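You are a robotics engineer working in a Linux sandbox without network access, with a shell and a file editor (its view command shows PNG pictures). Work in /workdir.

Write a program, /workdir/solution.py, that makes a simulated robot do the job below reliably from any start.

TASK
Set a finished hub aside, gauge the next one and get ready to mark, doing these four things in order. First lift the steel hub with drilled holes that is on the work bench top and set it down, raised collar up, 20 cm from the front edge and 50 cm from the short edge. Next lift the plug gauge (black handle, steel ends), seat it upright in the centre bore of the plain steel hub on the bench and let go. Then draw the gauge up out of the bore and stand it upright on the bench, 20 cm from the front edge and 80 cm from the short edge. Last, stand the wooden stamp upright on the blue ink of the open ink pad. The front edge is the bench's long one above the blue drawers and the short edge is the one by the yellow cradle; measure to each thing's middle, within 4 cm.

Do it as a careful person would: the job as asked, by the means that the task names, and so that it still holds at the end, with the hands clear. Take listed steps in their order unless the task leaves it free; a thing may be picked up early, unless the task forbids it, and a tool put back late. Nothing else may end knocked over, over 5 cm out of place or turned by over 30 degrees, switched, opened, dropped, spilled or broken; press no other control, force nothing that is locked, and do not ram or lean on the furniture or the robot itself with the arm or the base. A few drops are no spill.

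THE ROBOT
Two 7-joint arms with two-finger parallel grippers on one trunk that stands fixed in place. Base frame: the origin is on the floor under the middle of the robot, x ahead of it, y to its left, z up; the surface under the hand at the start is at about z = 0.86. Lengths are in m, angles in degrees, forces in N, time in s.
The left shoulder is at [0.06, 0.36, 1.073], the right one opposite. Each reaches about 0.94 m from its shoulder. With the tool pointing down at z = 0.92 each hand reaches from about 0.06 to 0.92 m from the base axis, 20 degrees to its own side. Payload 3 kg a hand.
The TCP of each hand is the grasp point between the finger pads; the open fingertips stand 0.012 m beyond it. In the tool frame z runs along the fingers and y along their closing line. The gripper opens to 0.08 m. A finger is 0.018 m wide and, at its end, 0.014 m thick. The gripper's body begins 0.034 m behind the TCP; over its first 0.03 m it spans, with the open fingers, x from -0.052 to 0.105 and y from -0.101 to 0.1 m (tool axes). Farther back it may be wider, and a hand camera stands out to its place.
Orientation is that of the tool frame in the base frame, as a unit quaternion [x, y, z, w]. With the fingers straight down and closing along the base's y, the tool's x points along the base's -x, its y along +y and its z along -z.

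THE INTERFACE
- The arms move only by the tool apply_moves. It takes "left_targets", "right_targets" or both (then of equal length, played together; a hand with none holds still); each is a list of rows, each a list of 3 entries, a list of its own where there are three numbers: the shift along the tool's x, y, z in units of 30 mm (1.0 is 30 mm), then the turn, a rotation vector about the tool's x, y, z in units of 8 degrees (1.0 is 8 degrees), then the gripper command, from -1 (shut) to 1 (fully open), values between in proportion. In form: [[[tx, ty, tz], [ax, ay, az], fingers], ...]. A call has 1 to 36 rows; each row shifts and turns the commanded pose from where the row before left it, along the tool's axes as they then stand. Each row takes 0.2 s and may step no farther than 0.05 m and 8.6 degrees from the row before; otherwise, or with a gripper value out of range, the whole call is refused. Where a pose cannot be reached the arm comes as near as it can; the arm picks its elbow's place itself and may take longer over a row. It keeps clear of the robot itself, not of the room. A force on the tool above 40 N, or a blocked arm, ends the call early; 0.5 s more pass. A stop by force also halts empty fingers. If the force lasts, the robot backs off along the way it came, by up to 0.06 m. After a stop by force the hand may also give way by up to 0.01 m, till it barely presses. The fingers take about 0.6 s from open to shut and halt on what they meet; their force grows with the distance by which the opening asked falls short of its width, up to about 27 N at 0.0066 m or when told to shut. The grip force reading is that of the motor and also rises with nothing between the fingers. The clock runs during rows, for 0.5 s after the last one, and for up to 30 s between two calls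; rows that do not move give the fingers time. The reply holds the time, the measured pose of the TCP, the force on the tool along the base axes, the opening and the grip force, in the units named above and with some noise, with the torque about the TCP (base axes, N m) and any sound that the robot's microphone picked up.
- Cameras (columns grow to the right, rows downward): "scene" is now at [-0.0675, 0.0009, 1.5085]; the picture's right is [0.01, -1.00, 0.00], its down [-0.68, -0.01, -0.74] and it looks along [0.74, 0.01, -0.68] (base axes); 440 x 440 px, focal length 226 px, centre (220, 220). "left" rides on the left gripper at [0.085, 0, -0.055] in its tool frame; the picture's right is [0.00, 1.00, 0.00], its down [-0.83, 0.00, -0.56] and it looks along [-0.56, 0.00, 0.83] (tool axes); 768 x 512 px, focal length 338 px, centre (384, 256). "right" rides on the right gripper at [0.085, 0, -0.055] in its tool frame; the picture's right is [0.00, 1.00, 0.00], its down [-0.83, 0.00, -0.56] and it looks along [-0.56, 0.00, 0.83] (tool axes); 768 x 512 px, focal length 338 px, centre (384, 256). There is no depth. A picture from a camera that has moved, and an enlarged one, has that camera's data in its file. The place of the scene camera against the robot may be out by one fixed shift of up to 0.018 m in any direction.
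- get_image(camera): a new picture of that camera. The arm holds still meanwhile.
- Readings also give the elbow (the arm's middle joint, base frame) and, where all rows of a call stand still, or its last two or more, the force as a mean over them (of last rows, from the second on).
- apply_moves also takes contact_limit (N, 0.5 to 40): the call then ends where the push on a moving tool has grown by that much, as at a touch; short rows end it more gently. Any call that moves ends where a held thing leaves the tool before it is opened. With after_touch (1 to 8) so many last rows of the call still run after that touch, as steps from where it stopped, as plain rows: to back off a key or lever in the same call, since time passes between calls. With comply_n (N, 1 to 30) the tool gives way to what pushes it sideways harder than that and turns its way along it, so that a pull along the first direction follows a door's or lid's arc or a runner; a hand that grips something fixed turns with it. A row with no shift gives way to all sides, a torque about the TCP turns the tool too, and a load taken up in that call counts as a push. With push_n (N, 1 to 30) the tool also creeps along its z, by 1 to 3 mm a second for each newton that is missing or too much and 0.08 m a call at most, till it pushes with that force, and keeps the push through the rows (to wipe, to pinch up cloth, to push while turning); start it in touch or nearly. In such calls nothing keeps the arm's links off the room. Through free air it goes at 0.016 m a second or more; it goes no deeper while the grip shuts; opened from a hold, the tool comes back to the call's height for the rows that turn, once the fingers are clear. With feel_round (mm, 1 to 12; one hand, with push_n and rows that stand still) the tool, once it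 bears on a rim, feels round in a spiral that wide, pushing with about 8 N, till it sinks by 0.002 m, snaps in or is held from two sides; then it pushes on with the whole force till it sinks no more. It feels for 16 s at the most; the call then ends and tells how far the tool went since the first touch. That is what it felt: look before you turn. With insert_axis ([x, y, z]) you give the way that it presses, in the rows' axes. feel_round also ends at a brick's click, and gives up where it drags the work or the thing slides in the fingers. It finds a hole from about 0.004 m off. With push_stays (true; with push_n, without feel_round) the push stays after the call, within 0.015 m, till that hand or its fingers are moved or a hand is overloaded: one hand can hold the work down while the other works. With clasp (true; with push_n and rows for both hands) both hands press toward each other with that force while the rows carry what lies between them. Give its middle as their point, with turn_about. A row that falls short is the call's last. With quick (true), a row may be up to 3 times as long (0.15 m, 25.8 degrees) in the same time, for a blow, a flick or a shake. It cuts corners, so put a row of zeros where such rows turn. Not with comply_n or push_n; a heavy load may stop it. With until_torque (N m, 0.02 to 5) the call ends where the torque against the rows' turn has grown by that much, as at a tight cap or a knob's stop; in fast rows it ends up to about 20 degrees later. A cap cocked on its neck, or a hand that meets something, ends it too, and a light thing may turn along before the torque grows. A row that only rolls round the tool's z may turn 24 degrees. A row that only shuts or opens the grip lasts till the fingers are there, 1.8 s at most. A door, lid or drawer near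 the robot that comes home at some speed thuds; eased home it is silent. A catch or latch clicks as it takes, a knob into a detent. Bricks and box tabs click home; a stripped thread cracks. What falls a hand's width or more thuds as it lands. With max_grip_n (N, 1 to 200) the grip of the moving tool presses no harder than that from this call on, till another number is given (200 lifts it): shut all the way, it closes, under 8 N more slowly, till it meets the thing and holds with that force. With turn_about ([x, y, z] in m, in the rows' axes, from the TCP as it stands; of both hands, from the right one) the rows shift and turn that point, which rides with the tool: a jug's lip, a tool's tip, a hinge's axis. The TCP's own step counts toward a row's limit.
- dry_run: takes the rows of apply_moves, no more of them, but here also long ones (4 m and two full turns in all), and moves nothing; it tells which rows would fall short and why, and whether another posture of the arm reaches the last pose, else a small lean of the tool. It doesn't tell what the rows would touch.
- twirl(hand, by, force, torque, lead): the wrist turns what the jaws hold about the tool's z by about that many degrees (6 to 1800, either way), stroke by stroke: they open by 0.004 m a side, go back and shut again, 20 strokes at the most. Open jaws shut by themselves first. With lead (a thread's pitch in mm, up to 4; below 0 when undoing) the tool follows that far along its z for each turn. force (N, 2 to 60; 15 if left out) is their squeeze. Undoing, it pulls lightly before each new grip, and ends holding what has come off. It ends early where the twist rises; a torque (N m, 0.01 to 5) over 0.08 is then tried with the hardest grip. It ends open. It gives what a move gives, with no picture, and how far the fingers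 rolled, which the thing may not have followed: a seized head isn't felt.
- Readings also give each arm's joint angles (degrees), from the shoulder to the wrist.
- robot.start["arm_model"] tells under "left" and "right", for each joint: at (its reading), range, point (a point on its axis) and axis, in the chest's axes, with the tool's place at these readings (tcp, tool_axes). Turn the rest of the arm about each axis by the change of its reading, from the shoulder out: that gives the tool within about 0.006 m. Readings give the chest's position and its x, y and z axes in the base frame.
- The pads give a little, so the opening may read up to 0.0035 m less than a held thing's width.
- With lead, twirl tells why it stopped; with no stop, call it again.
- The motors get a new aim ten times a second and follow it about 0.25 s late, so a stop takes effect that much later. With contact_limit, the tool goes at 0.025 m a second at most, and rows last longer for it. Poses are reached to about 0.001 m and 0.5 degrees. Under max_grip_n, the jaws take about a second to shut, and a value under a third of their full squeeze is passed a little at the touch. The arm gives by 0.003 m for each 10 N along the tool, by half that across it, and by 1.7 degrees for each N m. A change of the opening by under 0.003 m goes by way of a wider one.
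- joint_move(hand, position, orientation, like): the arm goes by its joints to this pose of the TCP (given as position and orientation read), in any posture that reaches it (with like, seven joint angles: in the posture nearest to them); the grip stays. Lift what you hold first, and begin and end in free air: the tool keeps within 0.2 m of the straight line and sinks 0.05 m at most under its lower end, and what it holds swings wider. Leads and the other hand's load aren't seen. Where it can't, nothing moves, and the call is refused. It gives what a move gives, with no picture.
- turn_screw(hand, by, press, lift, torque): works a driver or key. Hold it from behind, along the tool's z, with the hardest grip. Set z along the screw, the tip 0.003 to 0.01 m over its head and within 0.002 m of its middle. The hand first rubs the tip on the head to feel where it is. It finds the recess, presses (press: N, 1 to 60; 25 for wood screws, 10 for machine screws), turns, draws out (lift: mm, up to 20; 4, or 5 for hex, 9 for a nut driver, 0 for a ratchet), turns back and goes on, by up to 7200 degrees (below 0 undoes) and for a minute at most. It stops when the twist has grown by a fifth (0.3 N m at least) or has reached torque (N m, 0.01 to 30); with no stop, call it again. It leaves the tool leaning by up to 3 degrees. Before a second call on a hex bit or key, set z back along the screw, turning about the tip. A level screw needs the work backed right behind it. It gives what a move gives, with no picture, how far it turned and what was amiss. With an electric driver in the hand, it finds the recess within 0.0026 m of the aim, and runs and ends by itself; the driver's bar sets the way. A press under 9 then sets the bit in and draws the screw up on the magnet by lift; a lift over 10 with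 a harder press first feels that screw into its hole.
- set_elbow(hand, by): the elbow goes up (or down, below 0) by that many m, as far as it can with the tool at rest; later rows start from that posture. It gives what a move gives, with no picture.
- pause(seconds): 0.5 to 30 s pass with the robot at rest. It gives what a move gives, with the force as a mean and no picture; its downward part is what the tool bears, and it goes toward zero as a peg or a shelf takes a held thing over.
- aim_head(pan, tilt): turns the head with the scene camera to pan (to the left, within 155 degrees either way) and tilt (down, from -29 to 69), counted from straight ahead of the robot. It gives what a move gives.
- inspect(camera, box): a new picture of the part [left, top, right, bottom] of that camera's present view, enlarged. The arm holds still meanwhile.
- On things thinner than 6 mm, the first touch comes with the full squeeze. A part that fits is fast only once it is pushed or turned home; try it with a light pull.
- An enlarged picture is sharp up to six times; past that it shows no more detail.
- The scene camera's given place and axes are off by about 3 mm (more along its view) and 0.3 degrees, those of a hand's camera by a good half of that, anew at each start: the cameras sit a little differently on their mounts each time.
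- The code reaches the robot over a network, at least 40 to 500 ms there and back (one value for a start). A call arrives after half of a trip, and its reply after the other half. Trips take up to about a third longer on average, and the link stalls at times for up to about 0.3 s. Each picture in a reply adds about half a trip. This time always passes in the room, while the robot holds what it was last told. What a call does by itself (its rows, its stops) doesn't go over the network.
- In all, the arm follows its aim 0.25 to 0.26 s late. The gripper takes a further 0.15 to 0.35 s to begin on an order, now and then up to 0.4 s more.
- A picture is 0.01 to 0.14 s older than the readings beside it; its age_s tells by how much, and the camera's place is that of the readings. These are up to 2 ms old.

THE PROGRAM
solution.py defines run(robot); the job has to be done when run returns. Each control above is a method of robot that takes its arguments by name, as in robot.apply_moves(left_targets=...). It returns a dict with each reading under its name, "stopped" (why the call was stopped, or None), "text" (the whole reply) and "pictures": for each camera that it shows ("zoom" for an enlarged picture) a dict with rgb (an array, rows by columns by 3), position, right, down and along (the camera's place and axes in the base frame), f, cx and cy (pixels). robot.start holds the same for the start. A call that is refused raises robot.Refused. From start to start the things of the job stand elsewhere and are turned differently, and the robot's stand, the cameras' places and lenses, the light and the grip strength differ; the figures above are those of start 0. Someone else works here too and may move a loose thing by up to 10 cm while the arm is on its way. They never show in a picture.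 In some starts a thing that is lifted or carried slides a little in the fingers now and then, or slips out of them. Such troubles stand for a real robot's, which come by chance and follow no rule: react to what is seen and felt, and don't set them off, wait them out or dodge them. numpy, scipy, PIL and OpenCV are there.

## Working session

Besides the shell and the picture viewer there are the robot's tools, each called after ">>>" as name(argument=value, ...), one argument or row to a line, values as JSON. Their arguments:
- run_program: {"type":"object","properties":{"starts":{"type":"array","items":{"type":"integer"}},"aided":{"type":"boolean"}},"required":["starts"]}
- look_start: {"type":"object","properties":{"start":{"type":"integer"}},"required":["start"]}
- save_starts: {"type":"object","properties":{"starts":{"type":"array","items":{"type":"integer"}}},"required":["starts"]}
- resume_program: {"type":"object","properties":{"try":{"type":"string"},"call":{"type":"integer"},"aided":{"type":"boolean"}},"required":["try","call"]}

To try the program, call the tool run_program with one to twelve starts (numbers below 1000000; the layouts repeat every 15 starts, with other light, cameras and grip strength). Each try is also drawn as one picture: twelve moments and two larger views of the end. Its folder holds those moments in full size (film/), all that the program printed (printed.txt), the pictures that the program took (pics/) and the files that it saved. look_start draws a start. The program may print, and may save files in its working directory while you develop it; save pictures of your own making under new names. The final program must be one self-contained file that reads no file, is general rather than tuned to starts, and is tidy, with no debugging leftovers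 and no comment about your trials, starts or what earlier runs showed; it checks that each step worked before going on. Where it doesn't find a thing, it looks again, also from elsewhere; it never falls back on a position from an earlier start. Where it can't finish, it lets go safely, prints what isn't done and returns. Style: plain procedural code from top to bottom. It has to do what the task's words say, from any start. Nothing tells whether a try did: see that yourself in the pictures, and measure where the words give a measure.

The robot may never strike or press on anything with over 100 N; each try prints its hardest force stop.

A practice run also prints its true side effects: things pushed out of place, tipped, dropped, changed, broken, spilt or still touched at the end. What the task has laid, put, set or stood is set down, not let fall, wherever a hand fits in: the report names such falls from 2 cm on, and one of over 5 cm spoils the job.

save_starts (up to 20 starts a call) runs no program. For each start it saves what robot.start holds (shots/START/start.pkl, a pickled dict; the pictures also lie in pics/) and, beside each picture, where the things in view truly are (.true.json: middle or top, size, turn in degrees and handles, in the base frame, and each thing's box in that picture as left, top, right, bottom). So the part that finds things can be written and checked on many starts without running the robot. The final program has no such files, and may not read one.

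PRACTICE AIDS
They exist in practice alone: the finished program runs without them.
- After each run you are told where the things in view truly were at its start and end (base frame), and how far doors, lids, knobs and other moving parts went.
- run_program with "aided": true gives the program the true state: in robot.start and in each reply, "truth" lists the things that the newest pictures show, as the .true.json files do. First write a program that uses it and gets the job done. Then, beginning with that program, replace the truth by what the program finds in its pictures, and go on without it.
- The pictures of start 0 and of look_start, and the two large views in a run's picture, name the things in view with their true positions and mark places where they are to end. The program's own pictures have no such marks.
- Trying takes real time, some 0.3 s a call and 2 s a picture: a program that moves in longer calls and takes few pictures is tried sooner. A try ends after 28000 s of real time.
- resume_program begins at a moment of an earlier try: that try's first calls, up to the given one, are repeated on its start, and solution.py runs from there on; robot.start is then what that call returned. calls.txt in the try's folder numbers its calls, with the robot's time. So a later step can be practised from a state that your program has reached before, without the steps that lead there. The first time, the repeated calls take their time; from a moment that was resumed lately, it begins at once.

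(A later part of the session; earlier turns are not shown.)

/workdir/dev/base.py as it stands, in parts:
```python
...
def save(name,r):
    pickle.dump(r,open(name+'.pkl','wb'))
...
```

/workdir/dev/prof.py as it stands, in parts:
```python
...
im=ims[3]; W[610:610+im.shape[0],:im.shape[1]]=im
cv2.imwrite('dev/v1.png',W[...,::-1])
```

```bash
cd /workdir; sed -i "/print(r\['left_position'\],r\['right_position'\]/d" solution.py
```

```text
(no output)
```

>>> run_program(
  starts=[8,9,10,11,12,13,14],
  aided=true,
)

```text
start 8: the program ran to its end; ended at 12 s after 13 calls; force stops 0; side effects: none; picture: runs/011_start8/film.png
truly, at the start (base frame, m): drilled steel hub middle [0.728, 0.063, 0.877], turned 118.0 degrees; work bench top [0.74, -0.3, 0.86], turned -90.0 degrees; bore plug gauge middle [0.55, -0.077, 0.93], turned -104.0 degrees; hub bore top [0.733, -0.323, 0.86], turned -164.0 degrees; rubber stamp middle [0.563, -0.15, 0.899], turned 83.0 degrees; ink pad top [0.571, -0.543, 0.874], turned 93.0 degrees; ink pad middle [0.535, -0.545, 0.868], turned 93.0 degrees; plain steel hub middle [0.733, -0.323, 0.877], turned -124.0 degrees; small spray bottle trigger middle [0.961, -0.03, 1.04], turned to -0.0 degrees (shut 0.0, open 20.0); left bench drawer middle [0.491, 0.2, 0.731], slid to 0.0 (shut 0.0, open 0.34)
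truly, at the end (base frame, m): drilled steel hub middle [0.728, 0.063, 0.877], turned 118.0 degrees; work bench top [0.74, -0.3, 0.86], turned -90.0 degrees; bore plug gauge middle [0.55, -0.077, 0.93], turned -104.0 degrees; hub bore top [0.733, -0.323, 0.86], turned -164.0 degrees; rubber stamp middle [0.563, -0.15, 0.899], turned 83.0 degrees; ink pad top [0.571, -0.543, 0.874], turned 93.0 degrees
truly, parts that move: small spray bottle trigger turns from 0 (shut) to 20 (open) degrees: -0 at the start, -0 to -0 on the way, -0 at the end; left bench drawer slides from 0 (shut) to 340 (open) mm: 0 at the start, 0 to 0 on the way, 0 at the end
ok

start 9: the program ran to its end; ended at 15 s after 13 calls; force stops 0; side effects: none; picture: runs/011_start9/film.png
truly, at the start (base frame, m): drilled steel hub middle [0.818, 0.273, 0.877], turned -33.0 degrees; work bench top [0.79, -0.2, 0.86], turned -90.0 degrees; bore plug gauge middle [0.74, 0.038, 0.93], turned 148.0 degrees; hub bore top [0.873, -0.152, 0.86], turned 51.0 degrees; rubber stamp middle [0.635, -0.248, 0.899], turned 106.0 degrees; ink pad top [0.506, -0.234, 0.874], turned 106.0 degrees; ink pad middle [0.471, -0.244, 0.868], turned 106.0 degrees; plain steel hub middle [0.873, -0.152, 0.877], turned 91.0 degrees; left bench drawer middle [0.541, 0.3, 0.731], slid to 0.0 (shut 0.0, open 0.34); right bench drawer middle [0.541, -0.42, 0.731], slid to 0.0 (shut 0.0, open 0.34); feeder index button middle [0.775, -0.595, 0.93], slid to -0.0 (shut 0.0, open 0.004)
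truly, at the end (base frame, m): drilled steel hub middle [0.818, 0.273, 0.877], turned -33.0 degrees; work bench top [0.79, -0.2, 0.86], turned -90.0 degrees; bore plug gauge middle [0.74, 0.038, 0.93], turned 148.0 degrees; hub bore top [0.873, -0.152, 0.86], turned 51.0 degrees; rubber stamp middle [0.635, -0.248, 0.899], turned 106.0 degrees; ink pad top [0.506, -0.234, 0.874], turned 106.0 degrees
truly, parts that move: left bench drawer slides from 0 (shut) to 340 (open) mm: 0 at the start, 0 to 0 on the way, 0 at the end; right bench drawer slides from 0 (shut) to 340 (open) mm: 0 at the start, 0 to 0 on the way, 0 at the end; feeder index button slides from 0 (shut) to 4 (open) mm: -0 at the start, -0 to -0 on the way, -0 at the end
ok

start 10: the program ran to its end; ended at 15 s after 13 calls; force stops 0; side effects: none; picture: runs/011_start10/film.png
truly, at the start (base frame, m): drilled steel hub middle [0.757, 0.254, 0.877], turned -167.0 degrees; work bench top [0.79, -0.2, 0.86], turned -90.0 degrees; bore plug gauge middle [0.969, 0.195, 0.93], turned 55.0 degrees; hub bore top [0.852, -0.2, 0.86], turned -38.0 degrees; rubber stamp middle [0.704, -0.002, 0.899], turned -32.0 degrees; ink pad top [0.556, -0.384, 0.874], turned 100.0 degrees; plain steel hub middle [0.852, -0.2, 0.877], turned 2.0 degrees; ink pad middle [0.52, -0.39, 0.868], turned 100.0 degrees; left bench drawer middle [0.541, 0.3, 0.731], slid to 0.0 (shut 0.0, open 0.34)
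truly, at the end (base frame, m): drilled steel hub middle [0.757, 0.254, 0.877], turned -167.0 degrees; work bench top [0.79, -0.2, 0.86], turned -90.0 degrees; bore plug gauge middle [0.969, 0.195, 0.93], turned 55.0 degrees; hub bore top [0.852, -0.2, 0.86], turned -38.0 degrees; rubber stamp middle [0.704, -0.002, 0.899], turned -32.0 degrees; ink pad top [0.556, -0.384, 0.874], turned 100.0 degrees
truly, parts that move: left bench drawer slides from 0 (shut) to 340 (open) mm: 0 at the start, 0 to 0 on the way, 0 at the end
ok

start 11: the program ran to its end; ended at 8 s after 13 calls; force stops 0; side effects: none; picture: runs/011_start11/film.png
truly, at the start (base frame, m): drilled steel hub middle [0.691, 0.463, 0.877], turned -105.0 degrees; work bench top [0.69, -0.25, 0.86], turned -90.0 degrees; bore plug gauge middle [0.537, 0.109, 0.93], turned -15.0 degrees; hub bore top [0.762, 0.156, 0.86], turned 135.0 degrees; rubber stamp middle [0.443, -0.08, 0.899], turned -68.0 degrees; ink pad top [0.378, -0.235, 0.874], turned 172.0 degrees; small spray bottle trigger middle [0.911, 0.02, 1.04], turned to -0.0 degrees (shut 0.0, open 20.0); small spray bottle middle [0.94, 0.01, 0.972], turned -20.0 degrees; plain steel hub middle [0.762, 0.156, 0.877], turned 175.0 degrees; ink pad middle [0.373, -0.271, 0.868], turned 172.0 degrees; bolt middle [0.98, -0.26, 0.883], turned -2.0 degrees; left bench drawer middle [0.441, 0.25, 0.731], slid to 0.0 (shut 0.0, open 0.34); bolt middle [0.98, -0.29, 0.883], turned 0.0 degrees; steel parts dish middle [0.98, -0.29, 0.881], turned -90.0 degrees
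truly, at the end (base frame, m): drilled steel hub middle [0.691, 0.463, 0.877], turned -105.0 degrees; work bench top [0.69, -0.25, 0.86], turned -90.0 degrees; bore plug gauge middle [0.537, 0.109, 0.93], turned -15.0 degrees; hub bore top [0.762, 0.156, 0.86], turned 135.0 degrees; rubber stamp middle [0.443, -0.08, 0.899], turned -68.0 degrees; ink pad top [0.378, -0.235, 0.874], turned 172.0 degrees
truly, parts that move: small spray bottle trigger turns from 0 (shut) to 20 (open) degrees: -0 at the start, -0 to -0 on the way, -0 at the end; left bench drawer slides from 0 (shut) to 340 (open) mm: 0 at the start, 0 to 0 on the way, 0 at the end
ok

start 12: the program ran to its end; ended at 9 s after 13 calls; force stops 0; side effects: none; picture: runs/011_start12/film.png
truly, at the start (base frame, m): drilled steel hub middle [0.724, 0.408, 0.877], turned -34.0 degrees; work bench top [0.74, -0.3, 0.86], turned -90.0 degrees; bore plug gauge middle [0.796, 0.166, 0.93], turned 68.0 degrees; hub bore top [0.783, -0.012, 0.86], turned 62.0 degrees; rubber stamp middle [0.402, -0.105, 0.899], turned -79.0 degrees; ink pad top [0.571, -0.404, 0.874], turned 18.0 degrees; ink pad middle [0.56, -0.369, 0.868], turned 18.0 degrees
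truly, at the end (base frame, m): drilled steel hub middle [0.724, 0.408, 0.877], turned -34.0 degrees; work bench top [0.74, -0.3, 0.86], turned -90.0 degrees; bore plug gauge middle [0.796, 0.166, 0.93], turned 68.0 degrees; hub bore top [0.783, -0.012, 0.86], turned 62.0 degrees; rubber stamp middle [0.402, -0.105, 0.899], turned -79.0 degrees; ink pad top [0.571, -0.404, 0.874], turned 18.0 degrees
ok

start 13: the program ran to its end; ended at 9 s after 13 calls; force stops 0; side effects: none; picture: runs/011_start13/film.png
truly, at the start (base frame, m): drilled steel hub middle [0.704, 0.16, 0.877], turned 166.0 degrees; work bench top [0.69, -0.25, 0.86], turned -90.0 degrees; bore plug gauge middle [0.606, -0.028, 0.93], turned 167.0 degrees; hub bore top [0.779, -0.257, 0.86], turned -37.0 degrees; rubber stamp middle [0.617, -0.259, 0.899], turned 105.0 degrees; ink pad top [0.362, -0.344, 0.874], turned -74.0 degrees; ink pad middle [0.397, -0.334, 0.868], turned -74.0 degrees; left bench drawer middle [0.441, 0.25, 0.731], slid to 0.0 (shut 0.0, open 0.34); plain steel hub middle [0.779, -0.257, 0.877], turned 3.0 degrees; right bench drawer middle [0.441, -0.47, 0.731], slid to 0.0 (shut 0.0, open 0.34); wire brush middle [0.94, 0.27, 0.88], turned -87.0 degrees
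truly, at the end (base frame, m): drilled steel hub middle [0.704, 0.16, 0.877], turned 166.0 degrees; work bench top [0.69, -0.25, 0.86], turned -90.0 degrees; bore plug gauge middle [0.606, -0.028, 0.93], turned 167.0 degrees; hub bore top [0.779, -0.257, 0.86], turned -37.0 degrees; rubber stamp middle [0.617, -0.259, 0.899], turned 105.0 degrees; ink pad top [0.362, -0.344, 0.874], turned -74.0 degrees
truly, parts that move: left bench drawer slides from 0 (shut) to 340 (open) mm: 0 at the start, 0 to 0 on the way, 0 at the end; right bench drawer slides from 0 (shut) to 340 (open) mm: 0 at the start, 0 to 0 on the way, 0 at the end
ok

start 14: the program ran to its end; ended at 11 s after 13 calls; force stops 0; side effects: none; picture: runs/011_start14/film.png
truly, at the start (base frame, m): drilled steel hub middle [0.645, 0.223, 0.877], turned -58.0 degrees; work bench top [0.79, -0.25, 0.86], turned -90.0 degrees; bore plug gauge middle [0.875, 0.076, 0.93], turned -148.0 degrees; hub bore top [0.711, -0.24, 0.86], turned -93.0 degrees; rubber stamp middle [0.513, -0.12, 0.899], turned 54.0 degrees; ink pad top [0.469, -0.401, 0.874], turned 56.0 degrees; ink pad middle [0.439, -0.381, 0.868], turned 56.0 degrees; plain steel hub middle [0.711, -0.24, 0.877], turned -53.0 degrees; left bench drawer middle [0.541, 0.25, 0.731], slid to 0.0 (shut 0.0, open 0.34); right bench drawer middle [0.541, -0.47, 0.731], slid to 0.0 (shut 0.0, open 0.34)
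truly, at the end (base frame, m): drilled steel hub middle [0.645, 0.223, 0.877], turned -58.0 degrees; work bench top [0.79, -0.25, 0.86], turned -90.0 degrees; bore plug gauge middle [0.875, 0.076, 0.93], turned -148.0 degrees; hub bore top [0.711, -0.24, 0.86], turned -93.0 degrees; rubber stamp middle [0.513, -0.12, 0.899], turned 54.0 degrees; ink pad top [0.469, -0.401, 0.874], turned 56.0 degrees
truly, parts that move: left bench drawer slides from 0 (shut) to 340 (open) mm: 0 at the start, 0 to 0 on the way, 0 at the end; right bench drawer slides from 0 (shut) to 340 (open) mm: 0 at the start, 0 to 0 on the way, 0 at the end
ok
```

```bash
cd /workdir; mkdir -p data; for s in $(seq 0 14); do cp runs/01[01]_start$s/survey.pkl data/survey$s.pkl; done; python3 -c "
from PIL import Image
import pickle
d=pickle.load(open('data/survey7.pkl','rb'))
W=Image.new('RGB',(1536,1024))
for i,k in enumerate([0,1,4,5]):
    W.paste(Image.fromarray(d['views'][k][1]['rgb']).rotate(180),(768*(i%2),512*(i//2)))
W.save('dev/v2.png')
"; df -h /workdir | tail -1
```

```text
/dev/vda        252G  2.0G   80G   3% /
```

View /workdir/dev/v2.png

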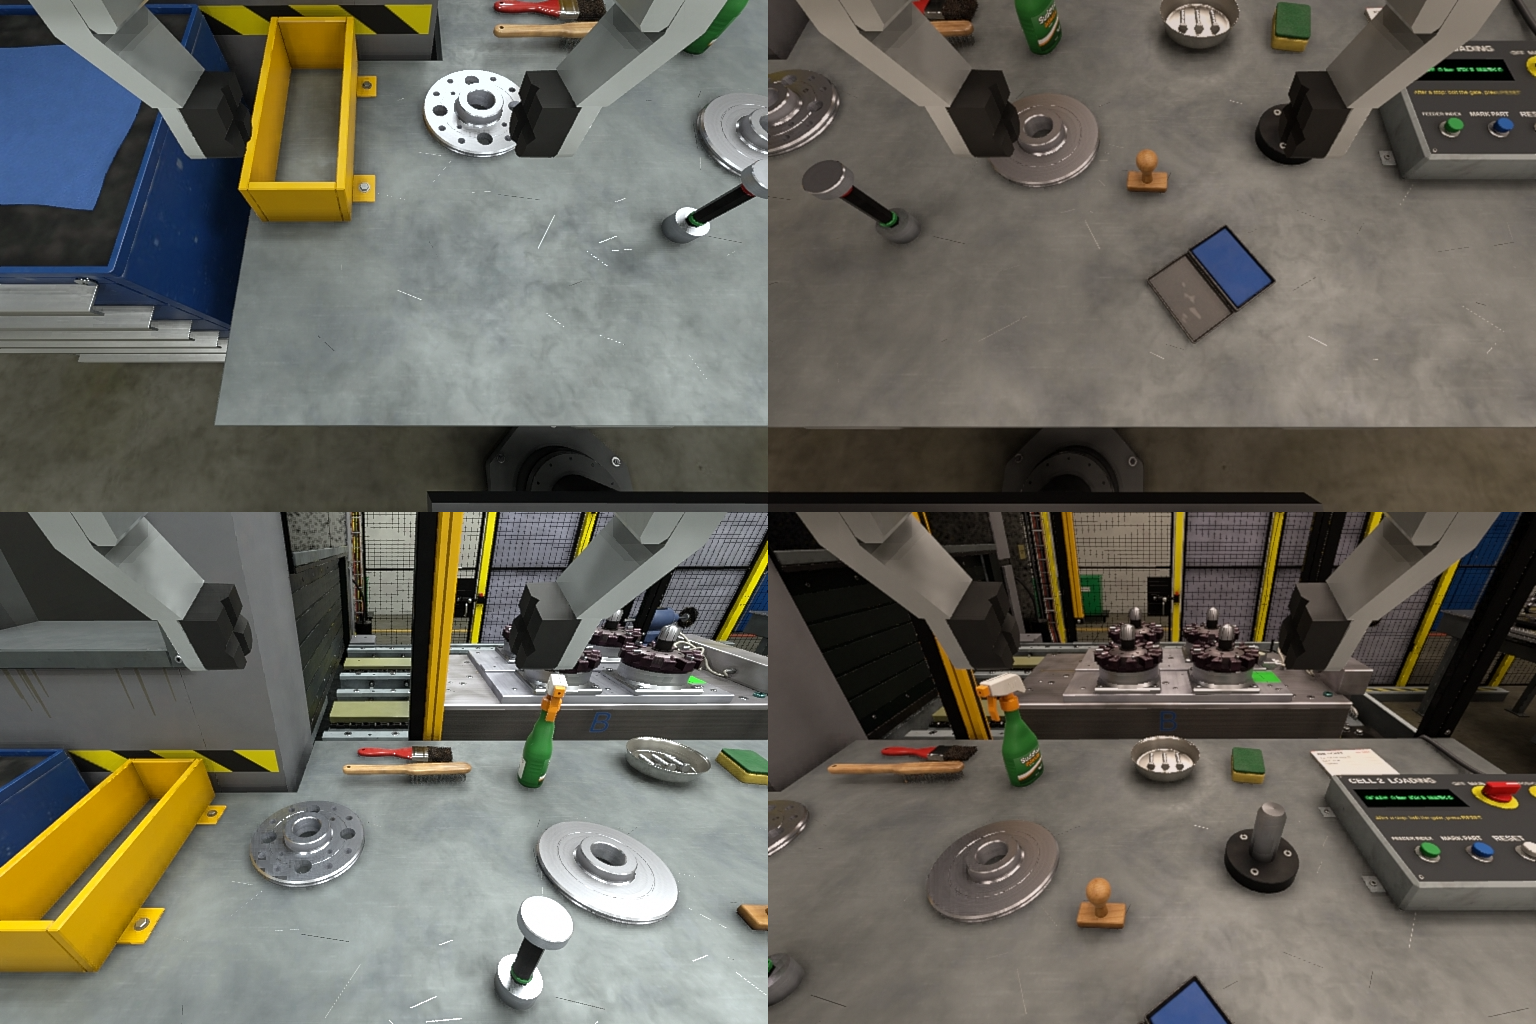

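```bash
cd /workdir; cat > dev/fing.py <<'E'
import numpy as np,pickle,cv2
from scipy.spatial.transform import Rotation as Rot
def proj(p,X):
    d=X-p['position']; z=d@p['along']
    return np.stack([p['cx']+p['f']*(d@p['right'])/z,p['cy']+p['f']*(d@p['down'])/z],-1)
acc=[];offs=[]
res=0.0001
ys=np.arange(0.03,0.075,res); zs=np.arange(-0.04,0.02,res)
for s in range(15):
    d=pickle.load(open(f'data/survey{s}.pkl','rb'))
    for h in ('left','right'):
        V=[v for v in d['views'] if v[0]==h]
        med=np.median([v[1]['rgb'] for v in V],0).astype(np.uint8)
        _,p,pos,q=V[0]; R=Rot.from_quat(q)
        offs.append([*R.inv().apply(p['position']-pos)*1000,*R.inv().apply(p['along'])])
        ims=[]
        for sg in (1,-1):
            X=np.stack(np.broadcast_arrays(0.009,sg*ys[None,:],zs[:,None]),-1)
            uv=(proj(p,R.apply(X.reshape(-1,3))+pos)-0.5).reshape(len(zs),len(ys),2).astype(np.float32)
            ims.append(cv2.remap(med,uv[...,0],uv[...,1],cv2.INTER_CUBIC))
        acc.append(ims)
np.set_printoptions(precision=3,suppress=True)
print(np.mean(offs,0),np.std(offs,0))
A=np.array(acc)
def grid(im):
    im=np.clip(im*1.4,0,255).astype(np.uint8)
    for y in range(30,75,5):
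        x=int(round((y/1000-0.03)/res)); cv2.line(im,(x,0),(x,im.shape[0]),(255,0,255),1); cv2.putText(im,str(y),(x+2,12),0,0.4,(255,255,0))
    for z in range(-40,20,5):
        x=int(round((z/1000+0.04)/res)); cv2.line(im,(0,x),(im.shape[1],x),(255,0,255),1); cv2.putText(im,str(z),(2,x-2),0,0.4,(255,255,0))
    return im
cv2.imwrite('dev/v1.png',np.hstack([grid(A.mean((0,1))),grid(A[3,0]),grid(A[3,1])])[...,::-1])
E
python3 dev/fing.py
```

```text
[ 85.006   0.11  -54.15   -0.562   0.      0.827] [0.774 0.753 0.46  0.001 0.001 0.001]
```

View /workdir/dev/v1.png

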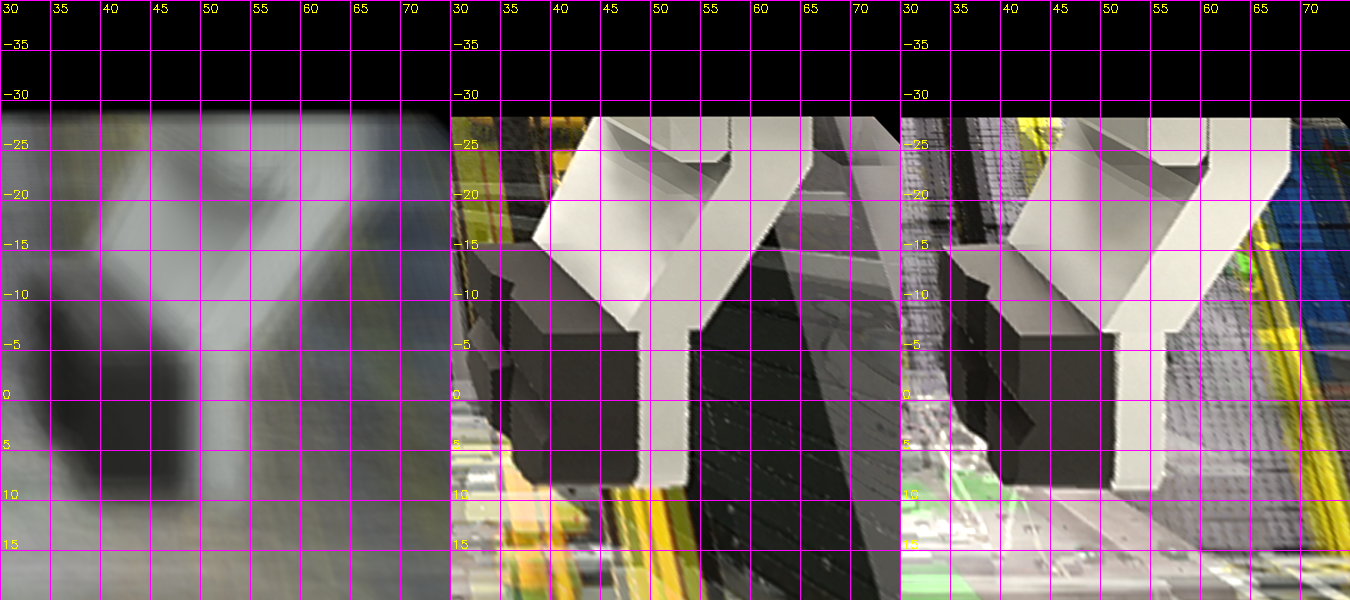

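```bash
cd /workdir; ls -la . dev data; cat dev/base.py
```

```text
.:
total 44
drwxr-xr-x  8 agent agent 4096 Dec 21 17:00 .
drwxr-xr-x 22 root  root  4096 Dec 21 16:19 ..
drwxr-xr-x  2 agent agent 4096 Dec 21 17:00 data
drwxr-xr-x  2 agent agent 4096 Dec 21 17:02 dev
drwxr-xr-x  2 agent agent 4096 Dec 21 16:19 pics
drwxr-xr-x 25 agent agent 4096 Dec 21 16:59 runs
drwxr-xr-x 17 agent agent 4096 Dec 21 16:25 shots
-rw-r--r--  1 agent agent 5578 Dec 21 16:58 solution.py
drwxr-xr-x  3 agent agent 4096 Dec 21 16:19 start0

data:
total 146888
drwxr-xr-x 2 agent agent     4096 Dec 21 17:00 .
drwxr-xr-x 8 agent agent     4096 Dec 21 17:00 ..
-rw-r--r-- 1 agent agent 10023714 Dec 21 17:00 survey0.pkl
-rw-r--r-- 1 agent agent 10023491 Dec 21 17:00 survey1.pkl
-rw-r--r-- 1 agent agent 10023491 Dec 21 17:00 survey10.pkl
-rw-r--r-- 1 agent agent 10024189 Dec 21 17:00 survey11.pkl
-rw-r--r-- 1 agent agent 10023102 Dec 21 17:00 survey12.pkl
-rw-r--r-- 1 agent agent 10023878 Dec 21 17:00 survey13.pkl
-rw-r--r-- 1 agent agent 10023692 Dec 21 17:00 survey14.pkl
-rw-r--r-- 1 agent agent 10023879 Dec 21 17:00 survey2.pkl
-rw-r--r-- 1 agent agent 10023668 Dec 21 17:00 survey3.pkl
-rw-r--r-- 1 agent agent 10023273 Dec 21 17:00 survey4.pkl
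-rw-r--r-- 1 agent agent 10023491 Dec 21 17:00 survey5.pkl
-rw-r--r-- 1 agent agent 10023738 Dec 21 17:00 survey6.pkl
-rw-r--r-- 1 agent agent 10023693 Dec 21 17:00 survey7.pkl
-rw-r--r-- 1 agent agent 10023714 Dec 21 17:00 survey8.pkl
-rw-r--r-- 1 agent agent 10023894 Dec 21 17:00 survey9.pkl

dev:
total 12452
drwxr-xr-x 2 agent agent    4096 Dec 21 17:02 .
drwxr-xr-x 8 agent agent    4096 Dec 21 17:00 ..
-rw-r--r-- 1 agent agent    4569 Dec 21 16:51 base.py
-rw-r--r-- 1 agent agent    1589 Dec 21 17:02 fing.py
-rw-r--r-- 1 agent agent 2758896 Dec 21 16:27 h0.png
-rw-r--r-- 1 agent agent 2660041 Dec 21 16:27 h1.png
-rw-r--r-- 1 agent agent 2361482 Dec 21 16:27 m1.png
-rw-r--r-- 1 agent agent 2048844 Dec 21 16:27 m2.png
-rw-r--r-- 1 agent agent    1464 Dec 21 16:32 prof.py
-rw-r--r-- 1 agent agent     672 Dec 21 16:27 truth.py
-rw-r--r-- 1 agent agent  927411 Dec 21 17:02 v1.png
-rw-r--r-- 1 agent agent 1950140 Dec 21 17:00 v2.png
import numpy as np, pickle, time, os
from scipy.spatial.transform import Rotation as Rot, Slerp
S={}
def pose(h):
    r=S['r']; return np.array(r[h+'_position'],float), Rot.from_quat(r[h+'_orientation'])
def orient(yaw=0,tilt=0):
    return Rot.from_euler('z',yaw,degrees=True)*Rot.from_euler('y',180-tilt,degrees=True)
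def rows_to(p,R,goals,g,step=0.04,turn=7.5):
    rows=[]
    for q,Q in goals:
        q=np.array(q,float)
        rv=(R.inv()*Q).as_rotvec()
        n=max(1,int(np.ceil(max(np.linalg.norm(q-p)/step,np.degrees(np.linalg.norm(rv))/turn))))
        d=(q-p)/n
        for i in range(n):
            rows.append([(R.inv().apply(d)/0.03).tolist(),(np.degrees(rv)/n/8).tolist(),g])
            R=R*Rot.from_rotvec(rv/n)
        p=q
    return rows
def go(robot,h,goals,g=1.0,step=0.04,**k):
    p,R=pose(h)
    rows=rows_to(p,R,goals,g,step)
    while rows:
        t=time.time()
        r=robot.apply_moves(**{h+'_targets':rows[:36]},**k); rows=rows[36:]
        S['r']=r
        print(h,'t',r['t'],'real %.1f'%(time.time()-t),r[h+'_position'],'err',np.round(np.array(r[h+'_position'])-goals[-1][0],4),'ang %.2f'%np.degrees((pose(h)[1].inv()*goals[-1][1]).magnitude()),'F',r[h+'_wrist_force'],'gap',r[h+'_finger_gap'],r[h+'_grip_force'],r['stopped'],list(r.get('pictures',{})))
        if r['stopped']: print(r['text']); break
    return r
def save(name,r):
    pickle.dump(r,open(name+'.pkl','wb'))
def things(r):
    return {t['name']+('_top' if 'top' in t else ''):t for t in r['truth']}
def box_of(p,X,half):
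    d=np.array(X)-p['position']; z=d@p['along']
    u=p['cx']+p['f']*(d@p['right'])/z; v=p['cy']+p['f']*(d@p['down'])/z
    s=p['f']*half/z
    return [int(max(0,u-s)),int(max(0,v-s)),int(min(p['rgb'].shape[1],u+s)),int(min(p['rgb'].shape[0],v+s))]
def pic(robot,c,name=None):
    t=time.time(); r=robot.get_image(camera=c); 
    if name: save(name,r)
    print('pic',name,'%.1f'%(time.time()-t))
    return r['pictures'][c]
def zoom(robot,c,p,X,half,name=None):
    z=robot.inspect(camera=c,box=box_of(p,X,half))
    if name: save(name,z)
    print(name,box_of(p,X,half),{k:(v if k!='rgb' else v.shape) for k,v in z['pictures']['zoom'].items()})
    return z['pictures']['zoom']
def hold(robot,h,g,n=2,**k):
    r=robot.apply_moves(**{h+'_targets':[[[0,0,0],[0,0,0],g]]*n},**k); S['r']=r
    print('  hold',r['t'],r[h+'_position'],r[h+'_orientation'],'F',r[h+'_wrist_force'],r.get(h+'_mean force'),'M',r[h+'_moment'],'gap',r[h+'_finger_gap'],r[h+'_grip_force'],r['stopped'],[k for k in r if 'sound' in k or 'hear' in k])
    return r
def wait(robot,h,s=0.5):
    r=robot.pause(seconds=s); S['r']=r
    print('  wait',r['t'],r[h+'_position'],r[h+'_orientation'],'F',r.get(h+'_mean force'),'M',r[h+'_moment'],'gap',r[h+'_finger_gap'],r[h+'_grip_force'])
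    return r
def tr(robot,c,name,key):
    r=robot.get_image(camera=c); save(name,r)
    T=things(r)
    for k in key: print('   TRUTH',k,T.get(k))
    return r['pictures'][c]
def step(robot,h,d,g,n=1,**k):
    p,R=pose(h)
    if np.isscalar(d): d=[0,0,d]
    r=robot.apply_moves(**{h+'_targets':[[(R.inv().apply(d)/0.03/n).tolist(),[0,0,0],g]]*n+[[[0,0,0],[0,0,0],g]]*2},**k); S['r']=r
    T=things(r).get(S.get('watch','drilled steel hub'),{}) if 'truth' in r else {}
    print('  step',r['t'],r[h+'_position'],'F',r.get(h+'_mean force',r[h+'_wrist_force']),'M',r[h+'_moment'],'gap',r[h+'_finger_gap'],r[h+'_grip_force'],T.get('centre'),T.get('tilt'),T.get('yaw'),T.get('foot_top_z'),(r['stopped'] or '')[:80])
    return r
def hubat(robot,h):
    T=things(robot.get_image(camera=h))['drilled steel hub']; return np.array(T['centre']),T['yaw']
def exact(robot,h,q,Q,g,**k):
    go(robot,h,[(q,Q)],g=g,step=0.01,**k)
CMD={}
def gc(robot,h,goals,g,step=0.04,turn=7.5,settle=0,**k):
    p,R=CMD.get(h) or pose(h)
    rows=rows_to(p,R,goals,g,step,turn)+[[[0,0,0],[0,0,0],g]]*settle
    while rows:
        r=robot.apply_moves(**{h+'_targets':rows[:36]},**k); rows=rows[36:]
        S['r']=r
        if r['stopped']: break
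    CMD[h]=(np.array(goals[-1][0],float),goals[-1][1]) if not r['stopped'] else pose(h)
    T=things(r).get(S.get('watch','drilled steel hub'),{}) if 'truth' in r else {}
    print('  gc',r['t'],r[h+'_position'],'err',np.round((np.array(r[h+'_position'])-goals[-1][0])*1000,1),np.round((pose(h)[1]*goals[-1][1].inv()).as_rotvec(degrees=True),1),'F',r.get(h+'_mean force',r[h+'_wrist_force']),'M',r[h+'_moment'],'gap',r[h+'_finger_gap'],r[h+'_grip_force'],T.get('centre'),T.get('tilt'),T.get('foot_top_z'),r[h+'_joint angles'],(r['stopped'] or '')[:100])
    return r
```

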